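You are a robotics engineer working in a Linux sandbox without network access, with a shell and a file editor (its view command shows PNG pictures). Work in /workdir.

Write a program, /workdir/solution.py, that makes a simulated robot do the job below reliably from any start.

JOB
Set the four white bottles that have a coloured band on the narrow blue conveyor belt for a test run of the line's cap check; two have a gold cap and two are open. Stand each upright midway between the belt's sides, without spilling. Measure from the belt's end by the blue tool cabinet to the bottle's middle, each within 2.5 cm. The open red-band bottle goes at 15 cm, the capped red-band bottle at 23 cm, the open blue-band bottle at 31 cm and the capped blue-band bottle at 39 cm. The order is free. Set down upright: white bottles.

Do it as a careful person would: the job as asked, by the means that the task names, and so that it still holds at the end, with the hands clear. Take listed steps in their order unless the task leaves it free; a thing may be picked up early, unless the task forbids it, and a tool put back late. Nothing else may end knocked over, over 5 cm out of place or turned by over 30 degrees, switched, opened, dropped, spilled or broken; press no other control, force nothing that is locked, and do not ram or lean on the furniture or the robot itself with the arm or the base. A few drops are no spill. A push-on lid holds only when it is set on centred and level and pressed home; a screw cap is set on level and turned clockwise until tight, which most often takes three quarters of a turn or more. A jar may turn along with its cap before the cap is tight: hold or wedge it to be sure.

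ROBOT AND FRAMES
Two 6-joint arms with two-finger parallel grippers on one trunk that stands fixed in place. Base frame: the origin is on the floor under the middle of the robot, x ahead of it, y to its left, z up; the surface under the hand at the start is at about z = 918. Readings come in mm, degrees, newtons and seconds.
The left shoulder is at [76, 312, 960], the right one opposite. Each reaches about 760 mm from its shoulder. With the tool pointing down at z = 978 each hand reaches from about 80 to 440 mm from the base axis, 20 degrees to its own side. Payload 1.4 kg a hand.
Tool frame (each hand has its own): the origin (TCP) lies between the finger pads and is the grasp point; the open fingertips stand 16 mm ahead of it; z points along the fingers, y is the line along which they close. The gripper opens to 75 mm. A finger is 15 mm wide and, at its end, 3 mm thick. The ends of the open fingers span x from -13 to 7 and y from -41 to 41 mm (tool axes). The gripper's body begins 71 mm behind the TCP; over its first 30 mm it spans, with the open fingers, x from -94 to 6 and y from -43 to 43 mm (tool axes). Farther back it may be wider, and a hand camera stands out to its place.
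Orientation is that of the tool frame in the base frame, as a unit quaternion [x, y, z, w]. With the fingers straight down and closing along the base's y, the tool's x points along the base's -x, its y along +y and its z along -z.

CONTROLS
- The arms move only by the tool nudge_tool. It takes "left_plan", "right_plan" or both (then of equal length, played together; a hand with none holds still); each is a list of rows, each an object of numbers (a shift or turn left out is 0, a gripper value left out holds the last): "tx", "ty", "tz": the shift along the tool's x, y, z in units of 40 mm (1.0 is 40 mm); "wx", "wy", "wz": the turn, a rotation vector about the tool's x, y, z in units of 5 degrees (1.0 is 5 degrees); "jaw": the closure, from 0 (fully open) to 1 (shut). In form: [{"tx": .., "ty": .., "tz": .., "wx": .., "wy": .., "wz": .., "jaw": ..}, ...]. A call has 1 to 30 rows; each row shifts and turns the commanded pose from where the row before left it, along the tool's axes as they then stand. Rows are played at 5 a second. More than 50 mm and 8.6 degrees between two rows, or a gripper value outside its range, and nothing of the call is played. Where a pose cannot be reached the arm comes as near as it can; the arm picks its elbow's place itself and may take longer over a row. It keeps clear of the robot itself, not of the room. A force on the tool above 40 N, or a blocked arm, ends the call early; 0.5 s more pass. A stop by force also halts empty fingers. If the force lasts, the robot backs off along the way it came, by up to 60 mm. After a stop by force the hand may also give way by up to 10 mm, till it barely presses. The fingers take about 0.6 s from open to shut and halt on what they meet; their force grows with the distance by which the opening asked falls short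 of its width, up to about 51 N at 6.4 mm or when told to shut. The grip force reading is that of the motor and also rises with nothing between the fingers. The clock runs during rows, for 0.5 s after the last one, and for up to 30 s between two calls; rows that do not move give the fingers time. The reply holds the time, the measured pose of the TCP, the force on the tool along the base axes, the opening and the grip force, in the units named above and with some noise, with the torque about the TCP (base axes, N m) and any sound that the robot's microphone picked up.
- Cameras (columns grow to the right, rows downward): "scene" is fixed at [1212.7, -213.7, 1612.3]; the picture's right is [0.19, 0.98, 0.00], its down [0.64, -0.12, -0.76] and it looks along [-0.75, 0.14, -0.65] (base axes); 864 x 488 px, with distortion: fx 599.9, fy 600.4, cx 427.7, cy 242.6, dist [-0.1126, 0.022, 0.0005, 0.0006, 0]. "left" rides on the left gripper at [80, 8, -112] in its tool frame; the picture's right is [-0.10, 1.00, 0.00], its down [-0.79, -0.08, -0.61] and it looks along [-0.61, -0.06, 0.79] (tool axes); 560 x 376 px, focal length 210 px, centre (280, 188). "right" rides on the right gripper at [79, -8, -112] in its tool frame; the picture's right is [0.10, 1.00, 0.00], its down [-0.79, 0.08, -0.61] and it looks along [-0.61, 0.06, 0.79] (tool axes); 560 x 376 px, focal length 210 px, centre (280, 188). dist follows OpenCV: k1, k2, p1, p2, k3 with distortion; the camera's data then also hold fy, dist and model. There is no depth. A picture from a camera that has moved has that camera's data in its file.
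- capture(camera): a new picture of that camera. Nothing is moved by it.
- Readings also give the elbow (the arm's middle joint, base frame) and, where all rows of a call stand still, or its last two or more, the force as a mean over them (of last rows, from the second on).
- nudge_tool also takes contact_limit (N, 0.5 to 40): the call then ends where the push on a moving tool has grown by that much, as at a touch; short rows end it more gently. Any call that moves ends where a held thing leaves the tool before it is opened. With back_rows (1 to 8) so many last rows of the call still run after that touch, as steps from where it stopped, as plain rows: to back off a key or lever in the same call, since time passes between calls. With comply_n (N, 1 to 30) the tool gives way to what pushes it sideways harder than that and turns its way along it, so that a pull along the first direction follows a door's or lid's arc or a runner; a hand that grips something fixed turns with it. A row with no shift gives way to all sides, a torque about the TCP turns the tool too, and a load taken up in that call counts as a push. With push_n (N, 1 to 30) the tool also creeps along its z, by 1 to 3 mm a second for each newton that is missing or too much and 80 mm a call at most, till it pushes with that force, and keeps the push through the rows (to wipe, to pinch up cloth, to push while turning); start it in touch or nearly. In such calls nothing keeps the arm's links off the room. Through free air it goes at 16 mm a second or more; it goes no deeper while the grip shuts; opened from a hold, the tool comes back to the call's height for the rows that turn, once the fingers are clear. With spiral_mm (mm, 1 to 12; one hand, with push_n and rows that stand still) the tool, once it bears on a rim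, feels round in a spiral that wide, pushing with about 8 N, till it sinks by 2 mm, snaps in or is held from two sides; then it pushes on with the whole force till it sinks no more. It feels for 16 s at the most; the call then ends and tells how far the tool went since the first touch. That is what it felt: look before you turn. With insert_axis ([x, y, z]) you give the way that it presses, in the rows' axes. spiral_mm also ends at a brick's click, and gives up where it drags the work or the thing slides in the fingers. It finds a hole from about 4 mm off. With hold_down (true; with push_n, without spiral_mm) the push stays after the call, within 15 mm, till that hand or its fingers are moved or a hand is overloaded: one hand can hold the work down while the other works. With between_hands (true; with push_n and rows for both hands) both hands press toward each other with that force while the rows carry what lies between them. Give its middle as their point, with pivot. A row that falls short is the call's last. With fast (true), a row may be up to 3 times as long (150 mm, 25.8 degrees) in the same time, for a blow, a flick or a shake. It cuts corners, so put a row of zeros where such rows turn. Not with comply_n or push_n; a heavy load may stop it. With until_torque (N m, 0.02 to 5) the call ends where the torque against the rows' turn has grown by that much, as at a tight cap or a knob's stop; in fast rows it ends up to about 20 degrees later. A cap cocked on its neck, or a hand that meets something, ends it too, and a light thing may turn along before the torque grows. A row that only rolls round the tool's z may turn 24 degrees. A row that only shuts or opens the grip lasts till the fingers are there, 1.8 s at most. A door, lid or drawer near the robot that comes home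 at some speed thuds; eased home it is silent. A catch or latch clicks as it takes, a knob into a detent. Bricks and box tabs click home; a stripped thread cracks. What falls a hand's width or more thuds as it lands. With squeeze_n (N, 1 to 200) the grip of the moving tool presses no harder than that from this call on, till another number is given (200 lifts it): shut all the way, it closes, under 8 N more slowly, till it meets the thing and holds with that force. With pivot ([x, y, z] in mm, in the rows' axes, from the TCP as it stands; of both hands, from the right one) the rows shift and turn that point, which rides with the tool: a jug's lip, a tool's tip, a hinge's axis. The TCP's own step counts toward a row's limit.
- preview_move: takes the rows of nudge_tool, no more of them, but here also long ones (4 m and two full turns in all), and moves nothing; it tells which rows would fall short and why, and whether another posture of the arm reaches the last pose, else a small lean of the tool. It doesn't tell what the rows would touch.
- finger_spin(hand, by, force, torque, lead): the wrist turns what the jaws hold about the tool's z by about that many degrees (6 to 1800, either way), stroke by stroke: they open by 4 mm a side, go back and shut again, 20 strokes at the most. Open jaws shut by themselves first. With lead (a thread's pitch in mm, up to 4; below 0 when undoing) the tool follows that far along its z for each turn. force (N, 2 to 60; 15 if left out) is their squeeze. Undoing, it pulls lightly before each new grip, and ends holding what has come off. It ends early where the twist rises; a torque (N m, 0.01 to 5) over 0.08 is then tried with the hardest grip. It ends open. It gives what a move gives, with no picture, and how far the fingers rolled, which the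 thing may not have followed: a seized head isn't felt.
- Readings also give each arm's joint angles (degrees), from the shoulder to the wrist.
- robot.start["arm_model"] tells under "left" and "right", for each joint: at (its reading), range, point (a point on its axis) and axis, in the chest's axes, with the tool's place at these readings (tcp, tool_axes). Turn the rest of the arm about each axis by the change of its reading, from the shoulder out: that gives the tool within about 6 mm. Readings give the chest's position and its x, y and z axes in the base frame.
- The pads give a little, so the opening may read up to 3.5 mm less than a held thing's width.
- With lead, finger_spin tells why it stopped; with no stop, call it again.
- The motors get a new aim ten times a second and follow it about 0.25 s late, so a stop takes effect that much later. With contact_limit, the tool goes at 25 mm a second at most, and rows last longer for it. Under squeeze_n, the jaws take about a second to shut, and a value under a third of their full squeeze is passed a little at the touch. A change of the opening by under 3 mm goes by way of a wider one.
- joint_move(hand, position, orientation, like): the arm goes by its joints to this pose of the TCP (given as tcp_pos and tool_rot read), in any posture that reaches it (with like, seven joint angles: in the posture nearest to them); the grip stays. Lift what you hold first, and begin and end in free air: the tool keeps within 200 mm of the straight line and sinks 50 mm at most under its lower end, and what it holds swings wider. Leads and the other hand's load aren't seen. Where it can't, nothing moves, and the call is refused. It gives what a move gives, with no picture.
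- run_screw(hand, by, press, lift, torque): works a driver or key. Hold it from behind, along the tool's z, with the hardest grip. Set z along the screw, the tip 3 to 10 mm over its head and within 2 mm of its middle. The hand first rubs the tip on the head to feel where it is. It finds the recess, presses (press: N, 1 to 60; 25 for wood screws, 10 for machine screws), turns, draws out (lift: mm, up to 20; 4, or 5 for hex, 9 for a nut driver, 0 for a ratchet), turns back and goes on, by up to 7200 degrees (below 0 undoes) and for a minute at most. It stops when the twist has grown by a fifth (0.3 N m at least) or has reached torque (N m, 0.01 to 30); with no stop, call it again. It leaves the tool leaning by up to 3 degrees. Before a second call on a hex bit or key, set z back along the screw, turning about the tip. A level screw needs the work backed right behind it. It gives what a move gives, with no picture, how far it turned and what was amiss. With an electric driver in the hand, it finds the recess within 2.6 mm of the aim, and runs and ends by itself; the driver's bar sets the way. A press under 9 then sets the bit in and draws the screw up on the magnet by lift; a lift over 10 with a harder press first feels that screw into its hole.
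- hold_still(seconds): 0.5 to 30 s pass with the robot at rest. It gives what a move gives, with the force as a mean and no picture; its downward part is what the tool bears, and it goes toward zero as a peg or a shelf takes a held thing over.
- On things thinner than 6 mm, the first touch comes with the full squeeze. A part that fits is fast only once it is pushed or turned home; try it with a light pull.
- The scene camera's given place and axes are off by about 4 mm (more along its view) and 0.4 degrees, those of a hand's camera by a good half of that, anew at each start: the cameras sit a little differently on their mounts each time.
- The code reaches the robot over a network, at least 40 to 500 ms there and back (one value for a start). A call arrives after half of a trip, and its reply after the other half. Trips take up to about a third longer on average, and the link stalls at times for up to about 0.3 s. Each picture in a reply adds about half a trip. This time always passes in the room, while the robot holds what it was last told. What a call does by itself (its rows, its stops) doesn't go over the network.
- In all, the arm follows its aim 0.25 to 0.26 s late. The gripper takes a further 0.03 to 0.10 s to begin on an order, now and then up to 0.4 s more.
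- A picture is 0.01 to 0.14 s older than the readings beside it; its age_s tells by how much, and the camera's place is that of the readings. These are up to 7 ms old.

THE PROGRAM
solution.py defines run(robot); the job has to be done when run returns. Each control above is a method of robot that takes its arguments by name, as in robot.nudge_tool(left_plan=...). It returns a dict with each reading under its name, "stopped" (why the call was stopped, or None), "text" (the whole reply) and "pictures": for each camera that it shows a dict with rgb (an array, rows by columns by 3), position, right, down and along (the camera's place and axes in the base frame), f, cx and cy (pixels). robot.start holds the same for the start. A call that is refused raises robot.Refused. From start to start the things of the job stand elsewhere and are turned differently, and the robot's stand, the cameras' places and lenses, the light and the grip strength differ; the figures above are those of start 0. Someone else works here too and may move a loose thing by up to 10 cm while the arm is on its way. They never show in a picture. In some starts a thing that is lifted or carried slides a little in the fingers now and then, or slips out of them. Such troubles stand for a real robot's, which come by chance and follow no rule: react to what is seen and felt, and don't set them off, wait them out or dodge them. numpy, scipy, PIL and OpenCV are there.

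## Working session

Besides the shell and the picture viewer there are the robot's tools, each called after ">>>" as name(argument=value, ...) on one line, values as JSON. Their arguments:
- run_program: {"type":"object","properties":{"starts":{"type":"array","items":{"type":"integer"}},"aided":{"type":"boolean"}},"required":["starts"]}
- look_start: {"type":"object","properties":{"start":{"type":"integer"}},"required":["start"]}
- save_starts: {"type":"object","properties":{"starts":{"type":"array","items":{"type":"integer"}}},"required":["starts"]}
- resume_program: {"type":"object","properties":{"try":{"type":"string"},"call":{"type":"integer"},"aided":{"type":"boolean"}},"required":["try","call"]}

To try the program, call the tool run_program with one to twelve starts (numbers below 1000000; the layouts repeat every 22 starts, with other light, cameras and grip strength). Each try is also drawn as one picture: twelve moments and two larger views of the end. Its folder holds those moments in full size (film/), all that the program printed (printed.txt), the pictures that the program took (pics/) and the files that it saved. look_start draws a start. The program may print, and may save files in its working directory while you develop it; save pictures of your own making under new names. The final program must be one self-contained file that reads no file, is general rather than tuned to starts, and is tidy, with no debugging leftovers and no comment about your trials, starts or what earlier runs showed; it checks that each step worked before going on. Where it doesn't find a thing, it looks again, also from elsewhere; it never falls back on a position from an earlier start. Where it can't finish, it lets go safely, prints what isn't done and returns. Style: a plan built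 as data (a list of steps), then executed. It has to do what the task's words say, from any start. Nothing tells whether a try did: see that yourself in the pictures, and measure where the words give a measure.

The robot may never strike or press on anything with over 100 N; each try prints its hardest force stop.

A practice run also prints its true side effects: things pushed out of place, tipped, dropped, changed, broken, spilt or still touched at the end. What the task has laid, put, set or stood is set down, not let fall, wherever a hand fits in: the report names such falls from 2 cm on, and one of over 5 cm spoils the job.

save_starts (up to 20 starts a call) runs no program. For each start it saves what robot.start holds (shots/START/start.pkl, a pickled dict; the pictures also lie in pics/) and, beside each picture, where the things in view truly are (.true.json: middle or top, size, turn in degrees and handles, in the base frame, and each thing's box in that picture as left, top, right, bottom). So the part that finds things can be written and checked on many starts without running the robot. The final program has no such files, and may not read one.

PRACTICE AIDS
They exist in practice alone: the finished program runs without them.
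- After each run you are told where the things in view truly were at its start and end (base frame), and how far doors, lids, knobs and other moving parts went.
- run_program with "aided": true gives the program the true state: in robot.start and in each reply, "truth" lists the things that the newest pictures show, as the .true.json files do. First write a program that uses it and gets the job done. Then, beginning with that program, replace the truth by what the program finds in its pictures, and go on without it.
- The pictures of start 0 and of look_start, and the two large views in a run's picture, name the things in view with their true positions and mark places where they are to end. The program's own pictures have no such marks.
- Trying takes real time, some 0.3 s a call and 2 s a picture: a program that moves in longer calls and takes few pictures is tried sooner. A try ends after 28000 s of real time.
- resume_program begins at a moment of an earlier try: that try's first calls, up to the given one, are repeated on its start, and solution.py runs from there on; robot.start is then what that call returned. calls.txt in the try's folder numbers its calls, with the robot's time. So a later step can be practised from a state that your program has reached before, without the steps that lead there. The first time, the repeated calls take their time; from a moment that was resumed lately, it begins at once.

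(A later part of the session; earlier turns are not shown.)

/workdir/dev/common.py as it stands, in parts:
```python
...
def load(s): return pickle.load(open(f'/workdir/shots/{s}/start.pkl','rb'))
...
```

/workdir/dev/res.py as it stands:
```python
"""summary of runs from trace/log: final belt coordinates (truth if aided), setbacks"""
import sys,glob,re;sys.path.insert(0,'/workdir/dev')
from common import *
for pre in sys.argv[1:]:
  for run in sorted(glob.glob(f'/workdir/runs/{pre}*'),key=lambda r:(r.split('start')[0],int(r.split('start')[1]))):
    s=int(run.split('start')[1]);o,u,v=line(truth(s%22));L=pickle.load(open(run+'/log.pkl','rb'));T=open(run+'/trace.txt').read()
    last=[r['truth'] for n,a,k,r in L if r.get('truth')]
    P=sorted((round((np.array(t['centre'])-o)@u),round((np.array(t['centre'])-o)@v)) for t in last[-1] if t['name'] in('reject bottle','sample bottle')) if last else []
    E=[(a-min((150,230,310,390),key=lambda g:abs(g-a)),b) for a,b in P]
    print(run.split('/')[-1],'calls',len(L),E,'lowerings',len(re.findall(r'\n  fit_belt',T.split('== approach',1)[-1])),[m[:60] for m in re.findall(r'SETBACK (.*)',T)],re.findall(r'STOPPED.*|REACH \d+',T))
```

```bash
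cd /workdir; python dev/res.py 011; grep -n "STOPPED\|SETBACK" runs/011_start106/trace.txt; n=$(grep -n STOPPED runs/011_start106/trace.txt | head -1 | cut -d: -f1); sed -n "$((n-32)),$((n+45))p" runs/011_start106/trace.txt | cut -c1-260
```

```text
011_start103 calls 236 [] lowerings 4 [] []
011_start104 calls 237 [] lowerings 4 [] []
011_start105 calls 242 [] lowerings 5 [] []
011_start106 calls 256 [] lowerings 4 ['the move was stopped (stopped in row 9 (left hand): the held'] ['STOPPED 144 stopped in row 9 (left hand): the held thing left the tool; the commanded pose is now the measured one']
011_start108 calls 236 [] lowerings 4 [] []
011_start109 calls 280 [] lowerings 7 [] []
263:  STOPPED 144 stopped in row 9 (left hand): the held thing left the tool; the commanded pose is now the measured one
265:!! SETBACK the move was stopped (stopped in row 9 (left hand): the held thing left the tool; the commanded pose is now the measured one)
drive #127 t185.3 at [  77.9  180.  1022.9] [37.1 20.2] lag [-0.  -1.4 -5.7] [ 0.4  1.  -0. ] gap 75.1
== grasp
view #129 twist [-0.6 -0.1  0.8] offset [ 5.8 -6.9 -2.6]
standing_bottles S ro [ 51.6 143.6 918. ] q0.9 g0.1 d0.1 | rc [228.9  -1.5 920. ] q0.9 g1.0 d0.1 | bo [401.2 131.2 918. ] q1.0 g0.0 d0.1 | bc [387.7  -0.7 920. ] q1.0 g1.0 d0.1
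standing_bottles H ro [ 50.8 142.  919.3] q1.0 g0.0 d0.1 | rc [229.3  -4.5 922.2] q0.6 g1.0 d0.1
locate [-0.4 -1.6  1.7] of [-0.9 -1.5  1.3] [ 0.4 -2.9  2.2]
drive #130 t188.4 at [  54.9  149.  1011.9] [37.2 19.1] lag [1.9 1.5 0.2] [ 0.4  0.1 -0.4] gap 75.1
view #132 twist [-0.9 -0.1  0.9] offset [ 7.4 -6.5 -0.9]
standing_bottles S ro [ 51.7 143.6 918. ] q0.9 g0.1 d0.1 | rc [228.9  -1.5 920. ] q0.9 g1.0 d0.1 | bo [401.2 131.2 918. ] q1.0 g0.0 d0.1 | bc [387.7  -0.6 920. ] q1.0 g1.0 d0.1
standing_bottles H ro [ 51.4 144.1 917.5] q1.0 g0.0 d0.1
locate [-0.2  0.4 -0.5] of [-0.3  0.5 -0.5]
drive #133 t191.1 at [  51.1  143.3 1004.8] [37.3 19.6] lag [1.4 1.2 2. ] [ 0.1 -0.2 -0.3] gap 75.1
view #135 twist [-0.6 -0.1  1. ] offset [ 7.  -6.3 -1.4]
standing_bottles S rc [228.9  -1.5 920. ] q0.9 g1.0 d0.1 | ro [ 52.  143.3 918. ] q0.9 g0.4 d0.1 | bo [401.2 131.2 918. ] q1.0 g0.0 d0.1 | bc [387.7  -0.7 920. ] q1.0 g1.0 d0.1
standing_bottles H ro [ 51.8 143.7 918.2] q1.0 g0.0 d0.0
locate [-0.2  0.3  0.2] of [-0.2  0.4  0.2]
shut gap 21.1
== lift
drive #137 t198.7 at [  51.2  144.  1017.6] [37.  22.4] lag [  1.4   2.2 -20. ] [-0.2  2.6  0.3] gap 21.1 foot [ 54.3 147.9 931.1]
view #139 twist [-0.9  0.1  0.9] offset [ 6.7 -6.1 -1.2]
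check_grip foot_t [86.  -1.3 26.7] h 90.0 pitch 18.9 axis [2.7 2.4] at [ 56.8 150.2 927.9]
standing_bottles S rc [228.9  -1.5 920. ] q0.9 g1.0 d0.1 | bo [401.2 131.2 918. ] q1.0 g0.0 d0.1 | bc [387.7  -0.7 920. ] q1.0 g1.0 d0.1
standing_bottles H 
locate [-0.8  0.5  0. ] of [-1.1  0.7  0. ]H
== carry
drive #140 t202.1 at [  51.5  142.4 1038.2] [37.3 22.8] lag [  0.9   1.1 -24.5] [-0.2  2.8  0.3] gap 21.1 foot [ 57.7 148.5 948.5]
drive #141 t203.8 at [  51.   141.9 1045.4] [37.3 22.8] lag [  0.4   0.6 -24.2] [-0.2  2.8  0.4] gap 21.1 foot [ 57.2 148.  955.7]
view #143 twist [-0.7  0.1  1.1] offset [ 6.2 -5.3 -1.2]
check_grip foot_t [85.6 -1.3 26.6] h 89.6 pitch 18.9 axis [2.7 2.9] at [ 57.2 148.2 956.2]
standing_bottles S rc [228.9  -1.5 920. ] q0.9 g1.0 d0.1 | bo [401.2 131.2 918. ] q1.0 g0.0 d0.1 | bc [387.7  -0.7 920. ] q1.0 g1.0 d0.1
standing_bottles H 
locate [-1.   1.1  0. ] of [-1.4  1.5  0. ]H
  STOPPED 144 stopped in row 9 (left hand): the held thing left the tool; the commanded pose is now the measured one
  TEXT 144 ['stopped in row 9 (left hand): the held thing left the tool; the commanded pose is now the measured one']
!! SETBACK the move was stopped (stopped in row 9 (left hand): the held thing left the tool; the commanded pose is now the measured one)
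== find_belt
== free_hand
drive #146 t211.5 at [ 128.2  154.5 1083.1] [26.2 19.4] lag [ 0.2 -4.4 -0.7] [-0.1 -0.  -0.2] gap 56.5
== find_bottles
drive #148 t216.0 at [ 190.9  242.5 1101. ] [24.7 29.5] lag [-1.9 -3.   0.1] [-0.  -0.7 -0.4] gap 74.8
drive #149 t218.4 at [ 260.2  328.9 1114.4] [22.7 41.7] lag [-0.  -1.5 -2.7] [-0.   0.3 -0.1] gap 74.8
drive #150 t220.4 at [ 301.   384.7 1127.9] [21.5 47.9] lag [-0.5 -1.9 -3.4] [0.1 0.3 0.2] gap 74.8
drive #151 t222.4 at [ 345.4  442.7 1141.2] [20.5 54.5] lag [ 0.3 -2.  -2.2] [ 0.4 -0.2  0.3] gap 74.8
view #153 twist [-1.  -0.9  1.5] offset [ 5.1 -4.3 -1.2]
standing_bottles S ro [106. 117. 918.] q1.0 g0.0 d0.1 | rc [228.9  -1.5 920. ] q0.9 g1.0 d0.1 | bc [387.7  -0.7 920. ] q1.0 g1.0 d0.1 | bo [401.2 131.3 918. ] q1.0 g0.0 d0.1
standing_bottles H rc [236.1  -0.1 919.3] q1.0 g1.0 d2.4 | ro [110.8 113.7 914.7] q0.9 g0.0 d2.1 | bo [407.1 128.1 914.2] q0.9 g0.0 d1.8 | bc [394.1   3.1 919.6] q0.6 g0.3 d2.6
locate [ 3.8 -0.5 -1.6] of [ 7.2  1.4 -0.7] [ 4.8 -3.3 -3.3] [ 5.9 -3.2 -3.8] [ 6.4  3.8 -0.4]
== find_end
== approach ro (85, 0) [ 563.5  605.9 1003.    31.3   20. ] [ 680.5  563.9 1005.    -1.    20. ] [148.  -0. 920.]
drive #154 t228.2 at [ 293.2  380.6 1125.7] [23.7 49.5] lag [1.8 2.1 1.6] [-0.1 -0.3 -0.1] gap 74.8
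drive #155 t230.8 at [ 217.4  276.  1088.9] [26.9 44.3] lag [2.2 1.4 0.1] [-0.   0.2  0.3] gap 74.8
drive #156 t233.4 at [ 145.3  177.4 1060. ] [30.9 37.8] lag [5.1 2.1 1.1] [0.3 0.1 0.5] gap 74.8
view #158 twist [-0.8 -0.4  1.3] offset [ 5.6 -8.2 -2.8]
standing_bottles S ro [106. 117. 918.] q1.0 g0.0 d0.1 | rc [228.9  -1.5 920. ] q0.9 g1.0 d0.1 | bo [401.2 131.2 918. ] q1.0 g0.0 d0.1 | bc [387.7  -0.6 920. ] q1.0 g1.0 d0.1
standing_bottles H rc [227.3  -2.5 919.8] q1.0 g1.0 d0.5 | ro [104.1 117.1 917.5] q1.0 g0.0 d0.4
locate [-1.3 -0.3 -0.3] of [-1.6 -1.  -0.2] [-1.9  0.1 -0.5]
drive #159 t236.8 at [ 132.3  160.8 1032.8] [31.2 27.9] lag [ 1.5 -1.7 -4. ] [0.2 0.7 0.3] gap 74.8
drive #160 t238.8 at [ 128.   156.6 1022.1] [31.5 20.1] lag [ 0.7 -0.8 -4.8] [0.1 0.7 0.1] gap 74.8
== grasp
view #162 twist [-0.6 -0.2  1.2] offset [ 5.9 -6.9 -3.1]
standing_bottles S ro [106.2 117.2 918. ] q1.0 g0.0 d0.1 | rc [228.9  -1.5 920. ] q0.9 g1.0 d0.1 | bo [401.2 131.2 918. ] q1.0 g0.0 d0.1 | bc [387.7  -0.6 920. ] q1.0 g1.0 d0.1
standing_bottles H rc [229.   -3.4 921.2] q1.0 g1.0 d0.1 | ro [105.  115.6 919.1] q1.0 g0.0 d0.1
locate [-0.6 -1.3  1.1] of [ 0.2 -1.9  1.2] [-1.2 -1.6  1.1]
drive #163 t241.9 at [ 108.7  123.1 1010.9] [31.5 19.5] lag [2.3 2.7 0.1] [-0.   0.2 -0.2] gap 74.8
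view #165 twist [-0.7 -0.2  1.1] offset [ 7.2 -6.3 -2. ]
standing_bottles S ro [106.3 117.  918. ] q0.9 g0.1 d0.1 | rc [228.9  -1.5 920. ] q0.9 g1.0 d0.1 | bo [401.2 131.2 918. ] q1.0 g0.0 d0.1 | bc [387.7  -0.6 920. ] q1.0 g1.0 d0.1
standing_bottles H rc [230.3  -1.5 920. ] q1.0 g1.0 d0.1 | ro [106.1 117.4 918. ] q1.0 g0.0 d0.1
locate [0.3 0.2 0. ] of [ 1.4 -0.   0. ] [-0.2  0.4  0. ]
drive #166 t244.6 at [ 105.8  116.9 1003.6] [31.3 19.8] lag [2.2 2.5 0.7] [-0.  -0.  -0.3] gap 74.8
view #168 twist [-0.6 -0.2  1.1] offset [ 7.  -6.6 -2. ]
standing_bottles S rc [228.9  -1.5 920. ] q0.9 g1.0 d0.1 | ro [106.3 116.9 918. ] q0.8 g0.3 d0.1 | bo [401.2 131.2 918. ] q1.0 g0.0 d0.1 | bc [387.7  -0.7 920. ] q1.0 g1.0 d0.1
standing_bottles H rc [230.3  -1.5 920.5] q1.0 g1.0 d0.1 | ro [105.9 117.2 918.3] q1.0 g0.1 d0.0
locate [0.2 0.2 0.4] of [1.4 0.  0.5] [-0.4  0.3  0.3]
shut gap 21.5
== lift
drive #170 t252.1 at [ 105.7  116.9 1016.8] [31.3 22.4] lag [  2.3   2.6 -20.7] [-0.2  2.6 -0.1] gap 21.5 foot [107.6 120.7 931.7]
view #172 twist [-0.8 -0.1  1. ] offset [ 6.8 -6.8 -1.6]
check_grip foot_t [81.9 -0.5 27.6] h 86.4 pitch 19.7 axis [2.2 1.8] at [109.1 121.7 930.6]
```

View /workdir/runs/011_start106/film.png

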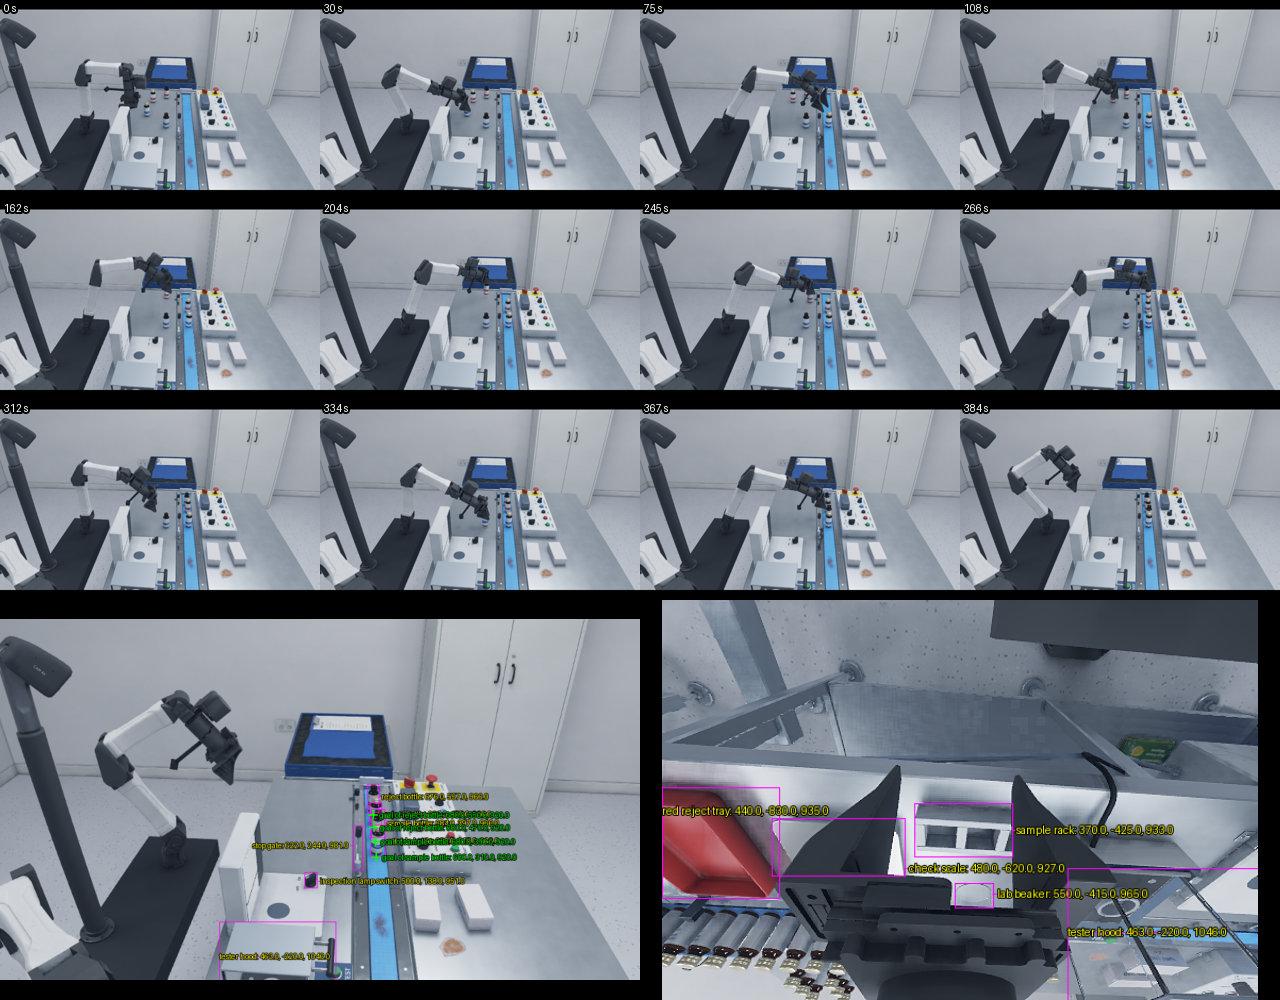

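```bash
cd /workdir; python - <<'E'
import pickle
L=pickle.load(open('runs/011_start106/log.pkl','rb'))
for n,a,k,r in L:
    if 135<=n<=146 and a!='capture':
        print(n,a,len(k.get('left_plan',[])),{x:y for x,y in r.items() if x.startswith('left') and 'joint' not in x and 'elbow' not in x or x in('t','stopped') or not x.startswith(('left','right','chest'))})
E
cat runs/011_start106/printed.txt | tail; grep -h "check_grip" runs/011_start10*/trace.txt | awk '{for(i=1;i<=NF;i++) if($i=="h") printf "%s ",$(i+1)}'; echo; cat dev/replay.py
```

```text
136 nudge_tool 4 {'stopped': None, 't': 195.9, 'left_tcp_pos': [545.3, 656.4, 1006.3], 'left_tool_rot': [-0.26, 0.773, 0.178, 0.551], 'left_ft_force': [-2.0, -1.8, 0.0], 'left_mean force': [-2.88, -1.98, -0.03], 'left_wrist_torque': [-0.04, 0.03, -0.01], 'left_finger_gap': 21.1, 'left_grasp_force': 26.3}
137 nudge_tool 11 {'stopped': None, 't': 198.7, 'left_tcp_pos': [543.2, 654.6, 1016.4], 'left_tool_rot': [-0.266, 0.788, 0.17, 0.529], 'left_ft_force': [-0.6, -0.3, -3.3], 'left_mean force': [-0.3, -0.44, -3.62], 'left_wrist_torque': [0.04, -0.02, 0.02], 'left_finger_gap': 21.1, 'left_grasp_force': 26.4}
140 nudge_tool 9 {'stopped': None, 't': 202.1, 'left_tcp_pos': [544.3, 655.1, 1037.0], 'left_tool_rot': [-0.268, 0.788, 0.167, 0.528], 'left_ft_force': [0.1, 0.0, -3.5], 'left_mean force': [0.01, -0.36, -3.94], 'left_wrist_torque': [0.09, -0.07, 0.03], 'left_finger_gap': 21.1, 'left_grasp_force': 26.4}
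141 nudge_tool 4 {'stopped': None, 't': 203.8, 'left_tcp_pos': [544.8, 655.6, 1044.2], 'left_tool_rot': [-0.268, 0.788, 0.167, 0.528], 'left_ft_force': [0.0, -1.1, -4.2], 'left_mean force': [-0.27, -0.8, -3.88], 'left_wrist_torque': [0.09, -0.01, 0.02], 'left_finger_gap': 21.1, 'left_grasp_force': 27.0}
144 nudge_tool 9 {'stopped': 'stopped in row 9 (left hand): the held thing left the tool; the commanded pose is now the measured one', 't': 207.5, 'left_tcp_pos': [567.1, 599.4, 1062.6], 'left_tool_rot': [-0.192, 0.793, 0.115, 0.567], 'left_ft_force': [0.3, 1.1, 0.1], 'left_mean force': [3.79, 2.46, 0.5], 'left_wrist_torque': [0.02, 0.0, 0.02], 'left_finger_gap': 0.2, 'left_grasp_force': 0.0, 'stopped in row 9 (left hand)': 'the held thing left the tool; the commanded pose is now the measured one'}
145 nudge_tool 4 {'stopped': None, 't': 209.3, 'left_tcp_pos': [567.1, 599.3, 1062.7], 'left_tool_rot': [-0.192, 0.793, 0.115, 0.567], 'left_ft_force': [-0.2, 0.7, -0.7], 'left_mean force': [0.36, 0.3, 0.15], 'left_wrist_torque': [0.0, 0.0, -0.02], 'left_finger_gap': 56.5, 'left_grasp_force': 0.0}
146 nudge_tool 8 {'stopped': None, 't': 211.5, 'left_tcp_pos': [531.1, 579.4, 1081.9], 'left_tool_rot': [-0.19, 0.793, 0.12, 0.566], 'left_ft_force': [4.8, 2.4, 1.7], 'left_mean force': [5.27, 2.94, 1.13], 'left_wrist_torque': [-0.01, -0.06, 0.03], 'left_finger_gap': 56.5, 'left_grasp_force': 0.0}
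Looking again, as the move was stopped (stopped in row 9 (left hand): the held thing left the tool; the commanded pose is now the measured one).
Done: the open red-band bottle at 15 cm.
Done: the capped red-band bottle at 23 cm.
Done: the open blue-band bottle at 31 cm.
Done: the capped blue-band bottle at 39 cm.
calls 256 cpu 73
60.1 60.3 60.2 60.2 60.1 60.2 57.3 57.4 57.4 57.6 57.4 57.4 57.5 57.5 48.6 49.0 48.8 49.1 48.6 49.1 49.0 48.6 48.4 48.4 48.7 48.8 48.8 48.5 60.4 59.8 60.4 60.7 60.4 60.2 58.3 58.3 58.4 58.6 58.6 58.9 58.8 58.8 48.6 48.1 48.2 48.3 48.3 48.2 48.3 60.1 61.2 60.9 60.9 61.2 61.3 61.1 58.8 58.8 58.8 58.9 58.8 58.8 58.8 61.9 62.4 62.3 62.1 62.0 62.1 62.1 56.2 56.4 56.6 56.8 56.6 56.4 56.5 56.9 48.3 48.6 48.3 48.4 48.5 48.4 48.5 57.1 57.0 57.1 57.2 57.1 57.0 57.1 57.1 52.9 52.8 53.0 52.8 53.2 53.0 53.1 90.0 89.6 86.4 86.3 86.4 87.5 87.2 87.2 61.9 61.9 61.9 62.0 61.9 57.4 57.5 57.4 57.7 57.6 57.5 57.6 57.4 50.4 50.3 50.4 50.6 50.6 50.4 50.5 60.9 60.5 60.8 60.7 60.8 60.6 50.3 50.3 50.7 50.5 50.2 45.0 44.5 44.9 44.9 44.7 44.7 44.9 47.8 47.9 48.0 48.3 47.8 48.1 48.0 47.9 62.0 62.1 61.9 62.0 62.2 62.2 62.0 62.2 54.8 55.2 54.7 54.8 55.1 54.8 55.1 55.0 55.0 55.1 54.8 54.8 
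import sys,re,glob,os,time;sys.path.insert(0,'/workdir/dev')
from common import *
exec(''.join(open(f'/workdir/dev/src/{n}.py').read() for n in('a_head','b_vision','c_plan')))
def frames(run):
    """yields n, camera, picture dict, corrected View maker, truth, last reply"""
    run=glob.glob(f'/workdir/runs/{run}*')[0]
    L=pickle.load(open(run+'/log.pkl','rb'))
    pics=[p for p in sorted(glob.glob(run+'/pics/*.png')) if not os.path.basename(p).startswith('000')]
    tw={int(m[1]):(np.array(m[2].split(),float),np.array(m[3].split(),float)) for m in re.finditer(r'view #(\d+) twist \[(.*?)\] offset \[(.*?)\]',open(run+'/trace.txt').read())}
    out={};i=0;last=None
    for n,name,k,rep in L:
        if name!='capture': last=rep;continue
        p=pics[i];i+=1;cam=k['camera'];assert cam in p
        out[n]=dict(n=n,cam=cam,path=p,truth=rep.get('truth'),last=last,tw=tw.get(n))
    return out
def view_of(f):
    pic=json.load(open(f['path'][:-4]+'.json'));pic['rgb']=cv2.imread(f['path'])[...,::-1].copy();v=View(pic)
    if f['tw']:
        pos=np.array(f['last'][f['cam']+'_tcp_pos']);R=Rotation.from_quat(f['last'][f['cam']+'_tool_rot']).as_matrix()
        v.rotate(R@turn(f['tw'][0])@R.T,pos);v.position-=f['tw'][1]
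    return v
def sheet(run,ns,out='/workdir/dev/v.png',cols=2):
    F=frames(run);ims=[]
    for n in ns:
        im=cv2.imread(F[n]['path'])
        im=cv2.resize(im,(560,376)) if F[n]['cam']=='scene' else im[::-1,::-1].copy()
        cv2.putText(im,str(n),(5,370),0,.6,(0,255,255),2);ims.append(im)
    while len(ims)%cols: ims.append(ims[0]*0)
    cv2.imwrite(out,np.vstack([np.hstack(ims[i:i+cols]) for i in range(0,len(ims),cols)]))
if __name__=='__main__': sheet(sys.argv[1],[int(a) for a in sys.argv[2:]],cols=3 if len(sys.argv)>6 else 2)
```

```bash
cd /workdir; cat > dev/moved.py <<'E'
"""jumps of bottles between successive scene sightings that the hand did not cause"""
import sys,glob,re,numpy as np
for pre in sys.argv[1:]:
  for run in sorted(glob.glob(f'/workdir/runs/{pre}*')):
    try: T=open(run+'/trace.txt').read().split('\n')
    except: continue
    last={};cur=None;step='';out=[];hs=[]
    for l in T:
        if l.startswith('=='):
            step=l.split()[1]
            if step=='approach': cur=l.split()[2]
            if step=='lift': last.pop(cur,None);hs=[]
        if l.startswith('check_grip'):
            h=float(re.search(r' h (\S+)',l)[1]);p=float(re.search(r'pitch (\S+)',l)[1])
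            if hs and (abs(h-hs[-1][0])>2 or abs(p-hs[-1][1])>3): out.append(f'slide {cur} {hs[-1]}->{h,p} in {step}')
            hs.append((h,p))
        if l.startswith('standing_bottles S'):
            for m in re.finditer(r'(\w\w) \[(.*?)\]',l):
                if m[1] not in('ro','rc','bo','bc'): continue
                p=np.array(m[2].split(),float)[:2]
                if m[1] in last and np.linalg.norm(p-last[m[1]])>9: out.append(f'{m[1]} {last[m[1]]}->{p} in {step}({cur})')
                last[m[1]]=p
    print(run.split('/')[-1],out)
E
python dev/moved.py 009 010 011
```

```text
009_start19 ['slide rc (88.3, 14.5)->(99.0, 13.9) in carry', 'slide rc (99.0, 13.9)->(88.2, 14.5) in carry', 'slide bo (87.2, 17.1)->(90.5, 16.6) in carry', 'slide bo (90.5, 16.6)->(87.1, 16.9) in carry']
009_start29 []
009_start3 []
009_start5 []
010_start10 []
010_start11 ['slide bo (53.3, 36.1)->(55.9, 37.7) in set_down']
010_start12 []
010_start14 ['slide ro (59.8, 26.4)->(42.9, 28.8) in carry', 'slide ro (42.9, 28.8)->(59.8, 26.6) in set_down']
010_start19 []
010_start29 []
010_start7 []
010_start9 ['slide bc (56.9, 31.5)->(98.7, 33.4) in carry']
011_start103 []
011_start104 []
011_start105 []
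011_start106 ['slide ro (86.4, 19.6)->(87.5, 23.7) in carry']
011_start108 []
011_start109 []
```

```bash
cd /workdir; n=$(grep -n " h 98.7" runs/010_start9/trace.txt | head -1 | cut -d: -f1); sed -n "$((n-9)),$((n+30))p" runs/010_start9/trace.txt | cut -c1-220; echo; n=$(grep -n " h 42.9" runs/010_start14/trace.txt | head -1 | cut -d: -f1); sed -n "$((n-8)),$((n+16))p" runs/010_start14/trace.txt | cut -c1-220
```

```text
drive #25 t49.8 at [312.8 284.6 994.3] [14.6 35. ] lag [  1.1   5.2 -13.1] [ 0.   2.3 -0.3] gap 33.5 foot [315.2 289.5 936.3]
view #27 twist [-0.4  2.2  1.2] offset [-0.7  0.8  9.6]
check_grip foot_t [49.8 -2.  27.5] h 56.9 pitch 31.5 axis [3.5 1. ] at [316.4 289.9 937.7] e[ 4.4  0.9 -0. ] tilt3
standing_bottles S rc [196.3 252.5 918. ] q1.0 g1.0 d0.1 e[ 3.3 -1.5  0.3] | ro [ 38.6 215.5 918. ] q0.9 g0.0 d0.1 e[ 3.6 -1.5  0.3] | bo [398.7 141.8 918. ] q1.0 g0.0 d0.1 e[ 2.7 -1.2  0.3]
standing_bottles H rc [196.3 251.5 917.7] q1.0 g1.0 d0.1 e[ 3.3 -2.5  0. ] | ro [ 36.6 213.3 917.5] q1.0 g0.0 d0.2 e[ 1.6 -3.7 -0.2] | bo [401.5 140.  917.8] q1.0 g0.0 d0.2 e[ 5.5 -3.   0.1]
locate [ 0.6 -1.1 -0.3] of [ 0.1 -1.1 -0.3] [-2.  -2.2 -0.5] [ 2.8 -1.9 -0.2] [ 0.9 -1.  -0. ]H
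== carry
drive #28 t54.8 at [ 311.8  282.2 1017.7] [14.5 34.1] lag [ 0.7  1.7 -7.3] [ 0.   1.4 -0.3] gap 26.9 foot [315.  286.7 961. ]
view #30 twist [-0.6  2.1  1.1] offset [0.4 0.2 9.3]
check_grip foot_t [83.5  5.1 52.5] h 98.7 pitch 33.4 axis [ 1.7 -4. ] at [307.6 286.6 919.1] e[0.6 0.6 0.4] tilt4
standing_bottles S rc [196.3 252.5 918. ] q1.0 g1.0 d0.1 e[ 3.3 -1.5  0.3] | ro [ 38.6 215.5 918. ] q0.9 g0.0 d0.1 e[ 3.6 -1.5  0.3] | bo [398.7 141.8 918. ] q1.0 g0.0 d0.1 e[ 2.7 -1.2  0.3]
standing_bottles H ro [ 36.5 215.3 918.2] q1.0 g0.0 d0.3 e[ 1.5 -1.7  0.5] | rc [196.1 252.8 918.1] q1.0 g1.0 d0.2 e[ 3.1 -1.2  0.4] | bo [401.1 141.  918. ] q1.0 g0.0 d0.2 e[ 5.1 -2.   0.3]
locate [0.5 0.2 0.1] of [-2.2 -0.2  0.2] [-0.2  0.3  0.1] [ 2.5 -0.8  0. ] [0.9 0.7 0. ]H
drive #31 t59.9 at [ 312.1  284.2 1047.6] [14.7 34.7] lag [  1.5   3.9 -11.3] [ 0.   2.1 -0.4] gap 26.9 foot [308.4 289.7 949. ]
drive #32 t62.1 at [ 312.8  288.6 1051.4] [14.7 35.3] lag [  0.7   2.4 -13.5] [ 0.   2.6 -0.4] gap 26.9 foot [309.2 295.  952.9]
view #34 twist [-0.6  2.2  1.1] offset [ 0.3 -0.3  9.4]
check_grip foot_t [83.   4.5 52.7] h 98.4 pitch 33.4 axis [ 3.  -3.6] at [309.7 294.7 953.2] e[ 0.7  1.7 -0.5] tilt5
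standing_bottles S rc [196.3 252.5 918. ] q1.0 g1.0 d0.1 e[ 3.3 -1.5  0.3] | ro [ 38.6 215.5 918. ] q0.9 g0.0 d0.1 e[ 3.6 -1.5  0.3] | bo [398.7 141.8 918. ] q1.0 g0.0 d0.1 e[ 2.7 -1.2  0.3]
standing_bottles H ro [ 36.  215.2 917.3] q1.0 g0.0 d0.4 e[ 1.  -1.8 -0.4] | rc [195.8 252.8 917.6] q1.0 g1.0 d0.3 e[ 2.8 -1.2 -0.1] | bo [400.6 140.2 917.5] q1.0 g0.0 d0.4 e[ 4.6 -2.8 -0.2]
locate [ 0.3 -0.1 -0.5] of [-2.6 -0.3 -0.7] [-0.5  0.2 -0.4] [ 2.  -1.6 -0.5] [0.8 0.4 0. ]H
drive #35 t67.9 at [ 319.1  200.3 1055.2] [ 2.2 33.8] lag [ -0.7   5.5 -11.9] [-0.2  2.1 -0.9] gap 26.9 foot [315.2 202.9 956.9]
view #37 twist [-0.8  2.2  0.5] offset [ 0.3 -0.5  8.9]
check_grip foot_t [83.5  4.2 53. ] h 98.9 pitch 33.2 axis [ 0.8 -3.4] at [316.3 202.9 956.3] e[ 3.3 -0.1 -0.4] tilt4
standing_bottles S rc [196.2 252.5 918. ] q1.0 g1.0 d0.1 e[ 3.2 -1.5  0.3] | ro [ 38.6 215.5 918. ] q0.9 g0.0 d0.1 e[ 3.6 -1.5  0.3] | bo [398.7 141.8 918. ] q1.0 g0.0 d0.1 e[ 2.7 -1.2  0.3]
standing_bottles H bo [402.6 142.1 918. ] q0.9 g0.0 d0.3 e[ 6.6 -0.9  0.3]
locate [ 2.8  0.6 -0. ] of [ 3.9  0.3 -0. ] [3.1 0.9 0. ]H
drive #38 t73.4 at [ 326.1  102.9 1057.4] [-10.8  33.3] lag [-1.8  4.  -8.1] [-0.5  1.4 -1.2] gap 26.9 foot [321.9 103.6 958.6]
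view #40 twist [-0.3  2.3  0.2] offset [-0.2 -3.3  8.9]
check_grip foot_t [83.   3.9 53.6] h 98.8 pitch 33.3 axis [-0.6 -3.4] at [323.1 103.2 958.6] e[ 2.1  0.2 -0.1] tilt4
standing_bottles S rc [196.3 252.5 918. ] q1.0 g1.0 d0.1 e[ 3.3 -1.5  0.3] | ro [ 38.6 215.5 918. ] q0.9 g0.0 d0.1 e[ 3.6 -1.5  0.3]
standing_bottles H 
locate [1.7 1.2 0. ] of [2.3 1.5 0. ]H
drive #41 t78.8 at [ 391.5   19.9 1055.7] [-28.9  33.3] lag [-4.   3.3 -6. ] [-0.2  1.3 -1. ] gap 26.9 foot [387.8  18.7 956.9]
view #43 twist [-0.2  2.1 -0. ] offset [-1.4 -5.1  8.9]
check_grip foot_t [82.9  3.8 54. ] h 99.0 pitch 33.3 axis [-2.1 -3.3] at [388.6  18.2 956.8] e[ 1.6 -0.8  0.1] tilt4
standing_bottles S rc [196.3 252.6 918. ] q1.0 g1.0 d0.1 e[ 3.3 -1.4  0.3] | ro [ 38.6 215.5 918. ] q0.9 g0.0 d0.1 e[ 3.6 -1.5  0.3] | bo [398.7 141.8 918. ] q1.0 g0.0 d0.1 e[ 2.7 -1.2  0.3]
standing_bottles H 
locate [1.7 1.7 0. ] of [2.3 2.2 0. ]H
drive #44 t83.7 at [ 395.     1.8 1032.6] [-29.2  33.4] lag [-2.4  4.5 -7. ] [ 0.6  1.3 -0.9] gap 26.9 foot [391.8   0.5 933.7]
view #46 twist [-0.3  2.1 -0. ] offset [-3.  -6.8  8.9]

drive #35 t54.4 at [ 151.5   79.8 1017.9] [18.4 26.7] lag [ 1.2  5.5 -7.1] [0.5 1.3 0.1] gap 34.2 foot [152.4  83.5 957.9]
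view #37 twist [ 0.8 -3.7 -2.1] offset [  9.2 -12.6 -13.4]
check_grip foot_t [55.1  0.1 23.4] h 59.8 pitch 26.4 axis [0.4 0.4] at [153.   83.5 958.2] e[-1.   0.5  0.5]
standing_bottles S rc [271.5 352.1 918. ] q0.9 g1.0 d0.1 e[-0.5 -0.9  0.3] | bc [366.3 294.2 918. ] q0.7 g1.0 d0.1 e[-0.7 -0.8  0.3]
standing_bottles H 
locate [-0.8  0.   0. ] of [-1.1  0.   0. ]H
drive #38 t58.6 at [147.4  -2.1 980. ] [22.8 31. ] lag [  1.6   6.6 -42.2] [0.3 5.8 0.5] gap 34.2 foot [150.    5.8 920.7]
view #40 twist [ 1.  -7.3 -1.7] offset [  9.1 -11.8 -13.4]
check_grip foot_t [38.3  1.1 19.3] h 42.9 pitch 28.8 axis [-1.  -1.5] at [146.   -1.1 937.1] e[  0.    7.9 -40.6] tilt4
standing_bottles S rc [271.6 352.1 918. ] q0.9 g1.0 d0.1 e[-0.4 -0.9  0.3] | bc [366.3 294.1 918. ] q1.0 g1.0 d0.1 e[-0.7 -0.9  0.3]
standing_bottles H 
== set_down
drive #41 t61.4 at [ 149.1   -1.1 1008.7] [22.7 25. ] lag [  0.7   3.7 -11.4] [0.2 2.  0.3] gap 34.2 foot [147.5  -1.9 965.8]
drive #42 t64.0 at [148.1  -2.9 984.9] [23. 27.] lag [-1.2 -1.2 -4.3] [-0.2  0.2  0. ] gap 34.2 foot [147.1  -2.3 942. ]
drive #43 t65.7 at [149.9   1.8 985.2] [22.7 27.9] lag [-1.2 -1.   3. ] [-0.2 -0.7 -0. ] gap 34.2 foot [149.3   3.  942.3]
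drive #44 t67.1 at [148.6  -1.4 984.7] [22.7 27.4] lag [-2.8 -5.   9.8] [-0.3 -2.  -0.2] gap 34.2 foot [147.8  -0.5 941.8]
drive #45 t68.5 at [149.7   0.2 984.3] [22.7 27.7] lag [-3.  -6.5 16.2] [-0.3 -3.2 -0.3] gap 34.2 foot [149.    1.2 941.4]
drive #46 t70.6 at [148.3  -5.5 988.8] [22.5 25.7] lag [ -4.  -12.   38.1] [-0.1 -6.3 -0.3] gap 34.2 foot [147.   -5.8 945.9]
drive #47 t72.0 at [147.5  -4.7 994.6] [22.6 23.7] lag [ -5.7 -15.1  47.9] [-0.2 -8.2 -0.5] gap 34.2 foot [145.7  -6.4 951.7]
drive #48 t73.4 at [149.8   0.9 980.4] [22.5 25.6] lag [ -4.9 -13.6  37.7] [-0.1 -6.4 -0.4] gap 34.2 foot [148.5   0.5 937.5]
drive #49 t74.8 at [149.4   0.6 980.1] [22.6 25.3] lag [ -5.4 -14.6  41.4] [-0.2 -6.7 -0.5] gap 34.2 foot [148.   -0.  937.2]
drive #50 t76.2 at [149.1  -0.1 979.6] [22.6 24.5] lag [ -6.1 -16.2  44.9] [-0.2 -7.5 -0.5] gap 34.2 foot [147.5  -1.3 936.7]
drive #51 t77.7 at [149.2   0.1 979.2] [22.6 23.8] lag [ -6.6 -17.6  48.5] [-0.3 -8.1 -0.5] gap 34.2 foot [147.4  -1.6 936.3]
drive #52 t79.1 at [149.2   0.2 978.8] [22.6 23.5] lag [ -7.3 -19.2  52.1] [-0.3 -8.5 -0.5] gap 34.2 foot [147.3  -1.7 935.9]
drive #53 t80.5 at [149.3   0.  978.5] [22.6 22.5] lag [ -7.9 -21.2  55.8] [-0.3 -9.4 -0.5] gap 34.2 foot [147.2  -2.6 935.7]
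```

```bash
cd /workdir; n=$(grep -n " h 42.9" runs/010_start14/trace.txt | head -1 | cut -d: -f1); sed -n "$((n-26)),$((n-9))p;$((n+17)),$((n+40))p" runs/010_start14/trace.txt | cut -c1-180 | grep -v standing; python - <<'E'
import pickle
L=pickle.load(open('/workdir/runs/010_start14/log.pkl','rb'))
for n,a,k,r in L:
    if 31<=n<=60:
        if a=='capture':
            t=[(t['centre']) for t in r.get('truth',[]) if t['name']=='reject bottle' and t['centre'][0]>570]
            print(n,k['camera'],r.get('t'),r.get('right_tcp_pos'),t)
        else: print(n,len(k.get('right_plan',[])),r['t'],r['right_tcp_pos'],r['right_ft_force'],r.get('right_mean force'),r['right_joint angles'])
E
```

```text
view #28 twist [ 0.2 -3.7 -1.1] offset [  9.5 -12.3 -13.4]
check_grip foot_t [55.3  0.3 23.8] h 60.1 pitch 26.5 axis [2.6 1.3] at [167.8 230.5 937.4] e[1.8 1.5 0.7] tilt3
locate [0.9 0.1 0. ] of [1.2 0.1 0. ]H
== carry
drive #29 t46.2 at [ 165.3  224.6 1014.2] [12.4 29.6] lag [  2.8   4.3 -16.3] [ 0.5  2.5 -1.1] gap 34.2 foot [166.5 231.2 954.4]
view #31 twist [ 0.2 -3.8 -1.2] offset [  9.4 -13.2 -13.4]
check_grip foot_t [54.9  0.6 23.8] h 59.8 pitch 26.7 axis [2.9 0.1] at [166.2 231.  954.7] e[0.2 2.  1. ] tilt3
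locate [0.5 0.1 0. ] of [0.7 0.2 0. ]H
drive #32 t50.0 at [ 160.7  171.  1021.5] [14.6 28.2] lag [ 3.3  7.8 -9.9] [ 0.4  2.2 -0.3] gap 34.2 foot [160.6 176.2 961.8]
view #34 twist [ 0.4 -3.8 -1.5] offset [  9.2 -13.7 -13.4]
check_grip foot_t [55.3  0.1 23.6] h 60.0 pitch 26.6 axis [ 1.7 -0.1] at [161.6 176.3 961.6] e[-1.4  1.3 -0.1] tilt1
locate [-1.   0.1  0. ] of [-1.4  0.1  0. ]H
drive #54 t81.9 at [148.9   0.4 978.3] [22.5 21.8] lag [ -9.2 -23.   59.6] [ -0.3 -10.1  -0.5] gap 34.2 foot [146.5  -2.6 935.5]
correct [ 0.  0. 15.]
drive #55 t83.9 at [150.6   5.5 964.4] [22.5 24. ] lag [ -7.4 -17.9  41.6] [-0.2 -8.  -0.4] gap 34.2 foot [148.9   4.  921.5]
view #57 twist [ 1.2 -3.9 -2.4] offset [  9.1 -11.8   1.6]
check_grip foot_t [55.2  0.  23.3] h 59.8 pitch 26.6 axis [0.6 0.7] at [153.2   9.4 904.6] e[ -1.8   2.4 -16.1] tilt1
correct [  0.    0.  -16.9]
  fit_belt -0.9 [679.3 105.6] -90.35
correct [ 0.  -0.9  0. ]
drive #58 t87.0 at [153.6   9.4 981.9] [22.6 28.5] lag [ -5.5 -15.3  27.2] [ 0.2 -6.1 -0.8] gap 34.2 foot [156.5  14.5 922.3]
drive #59 t89.0 at [152.2   8.5 983.5] [22.5 30.7] lag [ 0.2 -3.3 16. ] [ 0.6 -2.  -0.6] gap 34.2 foot [155.4  15.9 924.2]
drive #60 t91.2 at [148.4   1.5 983.3] [22.9 28.6] lag [2.1 1.7 4.5] [ 0.2  0.1 -0.2] gap 34.2 foot [150.1   7.2 923.7]
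drive #61 t93.0 at [145.6  -1.7 983.7] [23.  27.4] lag [ 1.2  3.5 -6.6] [-0.3  1.   0.1] gap 34.2 foot [147.    2.8 924. ]
drive #62 t94.7 at [146.8  -3.4 992.5] [22.5 27.4] lag [ 1.4  3.6 -8.8] [-0.2  1.8  0.3] gap 34.2 foot [148.4   1.  932.8]
drive #63 t96.3 at [145.6  -5.6 983.4] [22.4 25.9] lag [ 0.5  1.5 -9.2] [-0.   1.2  0.3] gap 34.2 foot [147.   -2.8 923.6]
drive #64 t97.8 at [145.6  -6.  982.9] [22.6 25.1] lag [ 0.  -0.2 -5.7] [-0.2  0.4  0.3] gap 34.2 foot [146.6  -3.9 923.1]
drive #65 t99.2 at [145.8  -5.8 982.9] [22.4 24.6] lag [-0.5 -2.  -1.7] [-0.1 -0.1  0.3] gap 34.2 foot [146.6  -4.2 923. ]
drive #66 t100.6 at [145.8  -5.  982.8] [22.6 23.9] lag [-1.2 -3.3  2.2] [-0.2 -0.9  0.1] gap 34.2 foot [146.4  -4.2 922.9]
correct [0.  0.  2.4]
drive #67 t102.2 at [146.6  -4.  980.8] [22.4 24.5] lag [-0.5 -2.3 -5.7] [-0.1 -0.2  0.3] gap 34.2 foot [147.3  -2.5 920.9]
view #69 twist [ 1.4 -3.5 -2.4] offset [ 10.  -11.8 -12.8]
check_grip foot_t [54.6  0.3 24.2] h 59.6 pitch 27.5 axis [-2.3 -1. ] at [146.9  -3.  921.1] e[-4.1  0.   0.4] tilt3
31 right None None []
32 9 50.0 [515.6, -67.7, 1008.1] [-4.1, -2.8, -1.8] [-5.22, -2.37, -2.2] [30.2, 14.3, 0.0, 99.0, 9.5, 102.6, 10.2]
33 scene None None []
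34 right None None []
35 12 54.4 [606.8, -58.0, 1004.5] [-5.8, -1.8, -2.5] [-7.45, -3.26, -2.93] [24.9, 32.6, 0.0, 75.2, 12.9, 95.0, 5.0]
36 scene None None [[597.0, -54.0, 1004.0]]
37 right None None [[597.0, -54.0, 1004.0]]
38 11 58.6 [688.7, -53.6, 966.6] [11.5, 5.4, -1.1] [4.64, 2.03, -0.53] [20.6, 65.5, 0.0, 22.4, 36.8, 87.1, 1.2]
39 scene None None [[690.0, -46.0, 1027.0]]
40 right None None [[689.0, -46.0, 1024.0]]
41 5 61.4 [687.7, -55.3, 995.3] [4.4, 2.2, 0.0] [0.45, 0.6, -0.31] [20.5, 63.4, 0.0, 21.1, 37.8, 87.0, 0.4]
42 10 64.0 [689.5, -54.3, 971.5] [5.6, 2.1, 0.3] [4.23, 1.96, -0.5] [20.6, 66.8, 0.0, 18.6, 38.9, 86.9, 0.2]
43 5 65.7 [684.8, -56.1, 971.8] [-2.1, -0.6, -0.4] [-4.33, -1.59, -1.24] [20.6, 64.5, 0.0, 22.5, 38.2, 87.2, 0.4]
44 4 67.1 [688.0, -54.8, 971.3] [4.5, 1.4, 2.1] [2.45, 0.57, 0.96] [20.6, 66.6, 0.0, 18.9, 39.2, 87.1, 0.3]
45 4 68.5 [686.4, -55.9, 970.9] [0.4, 0.4, 2.2] [-0.19, -0.14, 0.79] [20.6, 64.8, 0.0, 22.3, 37.9, 87.2, 0.3]
46 7 70.6 [692.1, -54.5, 975.4] [5.8, 2.7, 4.6] [-2.61, -1.11, 2.53] [20.5, 64.4, 0.0, 23.4, 35.2, 87.3, 0.5]
47 4 72.0 [691.3, -53.7, 981.2] [-12.2, -4.6, -0.4] [-3.08, -1.2, 3.36] [20.6, 59.3, 0.0, 33.5, 28.3, 87.3, 0.5]
48 4 73.4 [685.7, -56.0, 967.0] [-0.8, 0.5, 4.2] [4.68, 1.84, 4.62] [20.6, 58.1, 0.0, 37.8, 27.0, 87.3, 0.5]
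49 4 74.8 [686.0, -55.6, 966.7] [3.9, 2.0, 6.2] [5.01, 1.69, 5.79] [20.6, 57.7, 0.0, 38.8, 26.1, 87.3, 0.5]
50 4 76.2 [686.7, -55.3, 966.2] [4.7, 1.7, 6.1] [6.38, 2.14, 6.39] [20.6, 56.9, 0.0, 40.8, 24.1, 87.3, 0.5]
51 4 77.7 [686.5, -55.4, 965.8] [4.3, 2.2, 6.1] [5.92, 2.05, 6.38] [20.6, 55.8, 0.0, 43.6, 21.8, 87.3, 0.5]
52 4 79.1 [686.4, -55.4, 965.4] [4.3, 2.4, 7.2] [5.02, 1.62, 7.22] [20.6, 55.2, 0.0, 45.1, 20.5, 87.3, 0.5]
53 4 80.5 [686.6, -55.5, 965.1] [3.5, 2.1, 7.6] [6.31, 2.13, 7.38] [20.6, 54.2, 0.0, 47.5, 18.1, 87.3, 0.5]
54 4 81.9 [686.2, -55.1, 964.9] [5.2, 2.0, 6.6] [6.19, 2.42, 6.74] [20.6, 53.3, 0.0, 49.8, 16.0, 87.3, 0.5]
55 7 83.9 [681.1, -56.8, 966.0] [-5.7, -1.4, 2.1] [-6.49, -2.66, 1.07] [20.6, 53.7, 0.0, 47.4, 20.3, 87.3, 0.6]
56 scene None None [[673.0, -55.0, 967.0]]
57 right None None [[673.0, -55.0, 967.0]]
58 6 87.0 [678.1, -59.8, 966.7] [2.3, 0.3, 2.5] [2.84, 1.54, 1.51] [20.5, 53.7, 0.0, 46.4, 22.4, 87.2, 0.7]
59 7 89.0 [679.0, -58.4, 968.3] [-4.8, -0.8, 1.0] [-7.95, -2.85, -0.34] [20.5, 57.5, 0.0, 37.4, 29.7, 87.1, 1.2]
60 8 91.2 [686.0, -54.6, 968.1] [-1.0, -1.4, 1.3] [0.41, 0.26, 1.16] [20.4, 57.9, 0.0, 38.1, 26.5, 86.4, 1.5]
```

```bash
cd /workdir; python dev/replay.py 010_start14 36 37 39 40
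```

```text
(no output)
```

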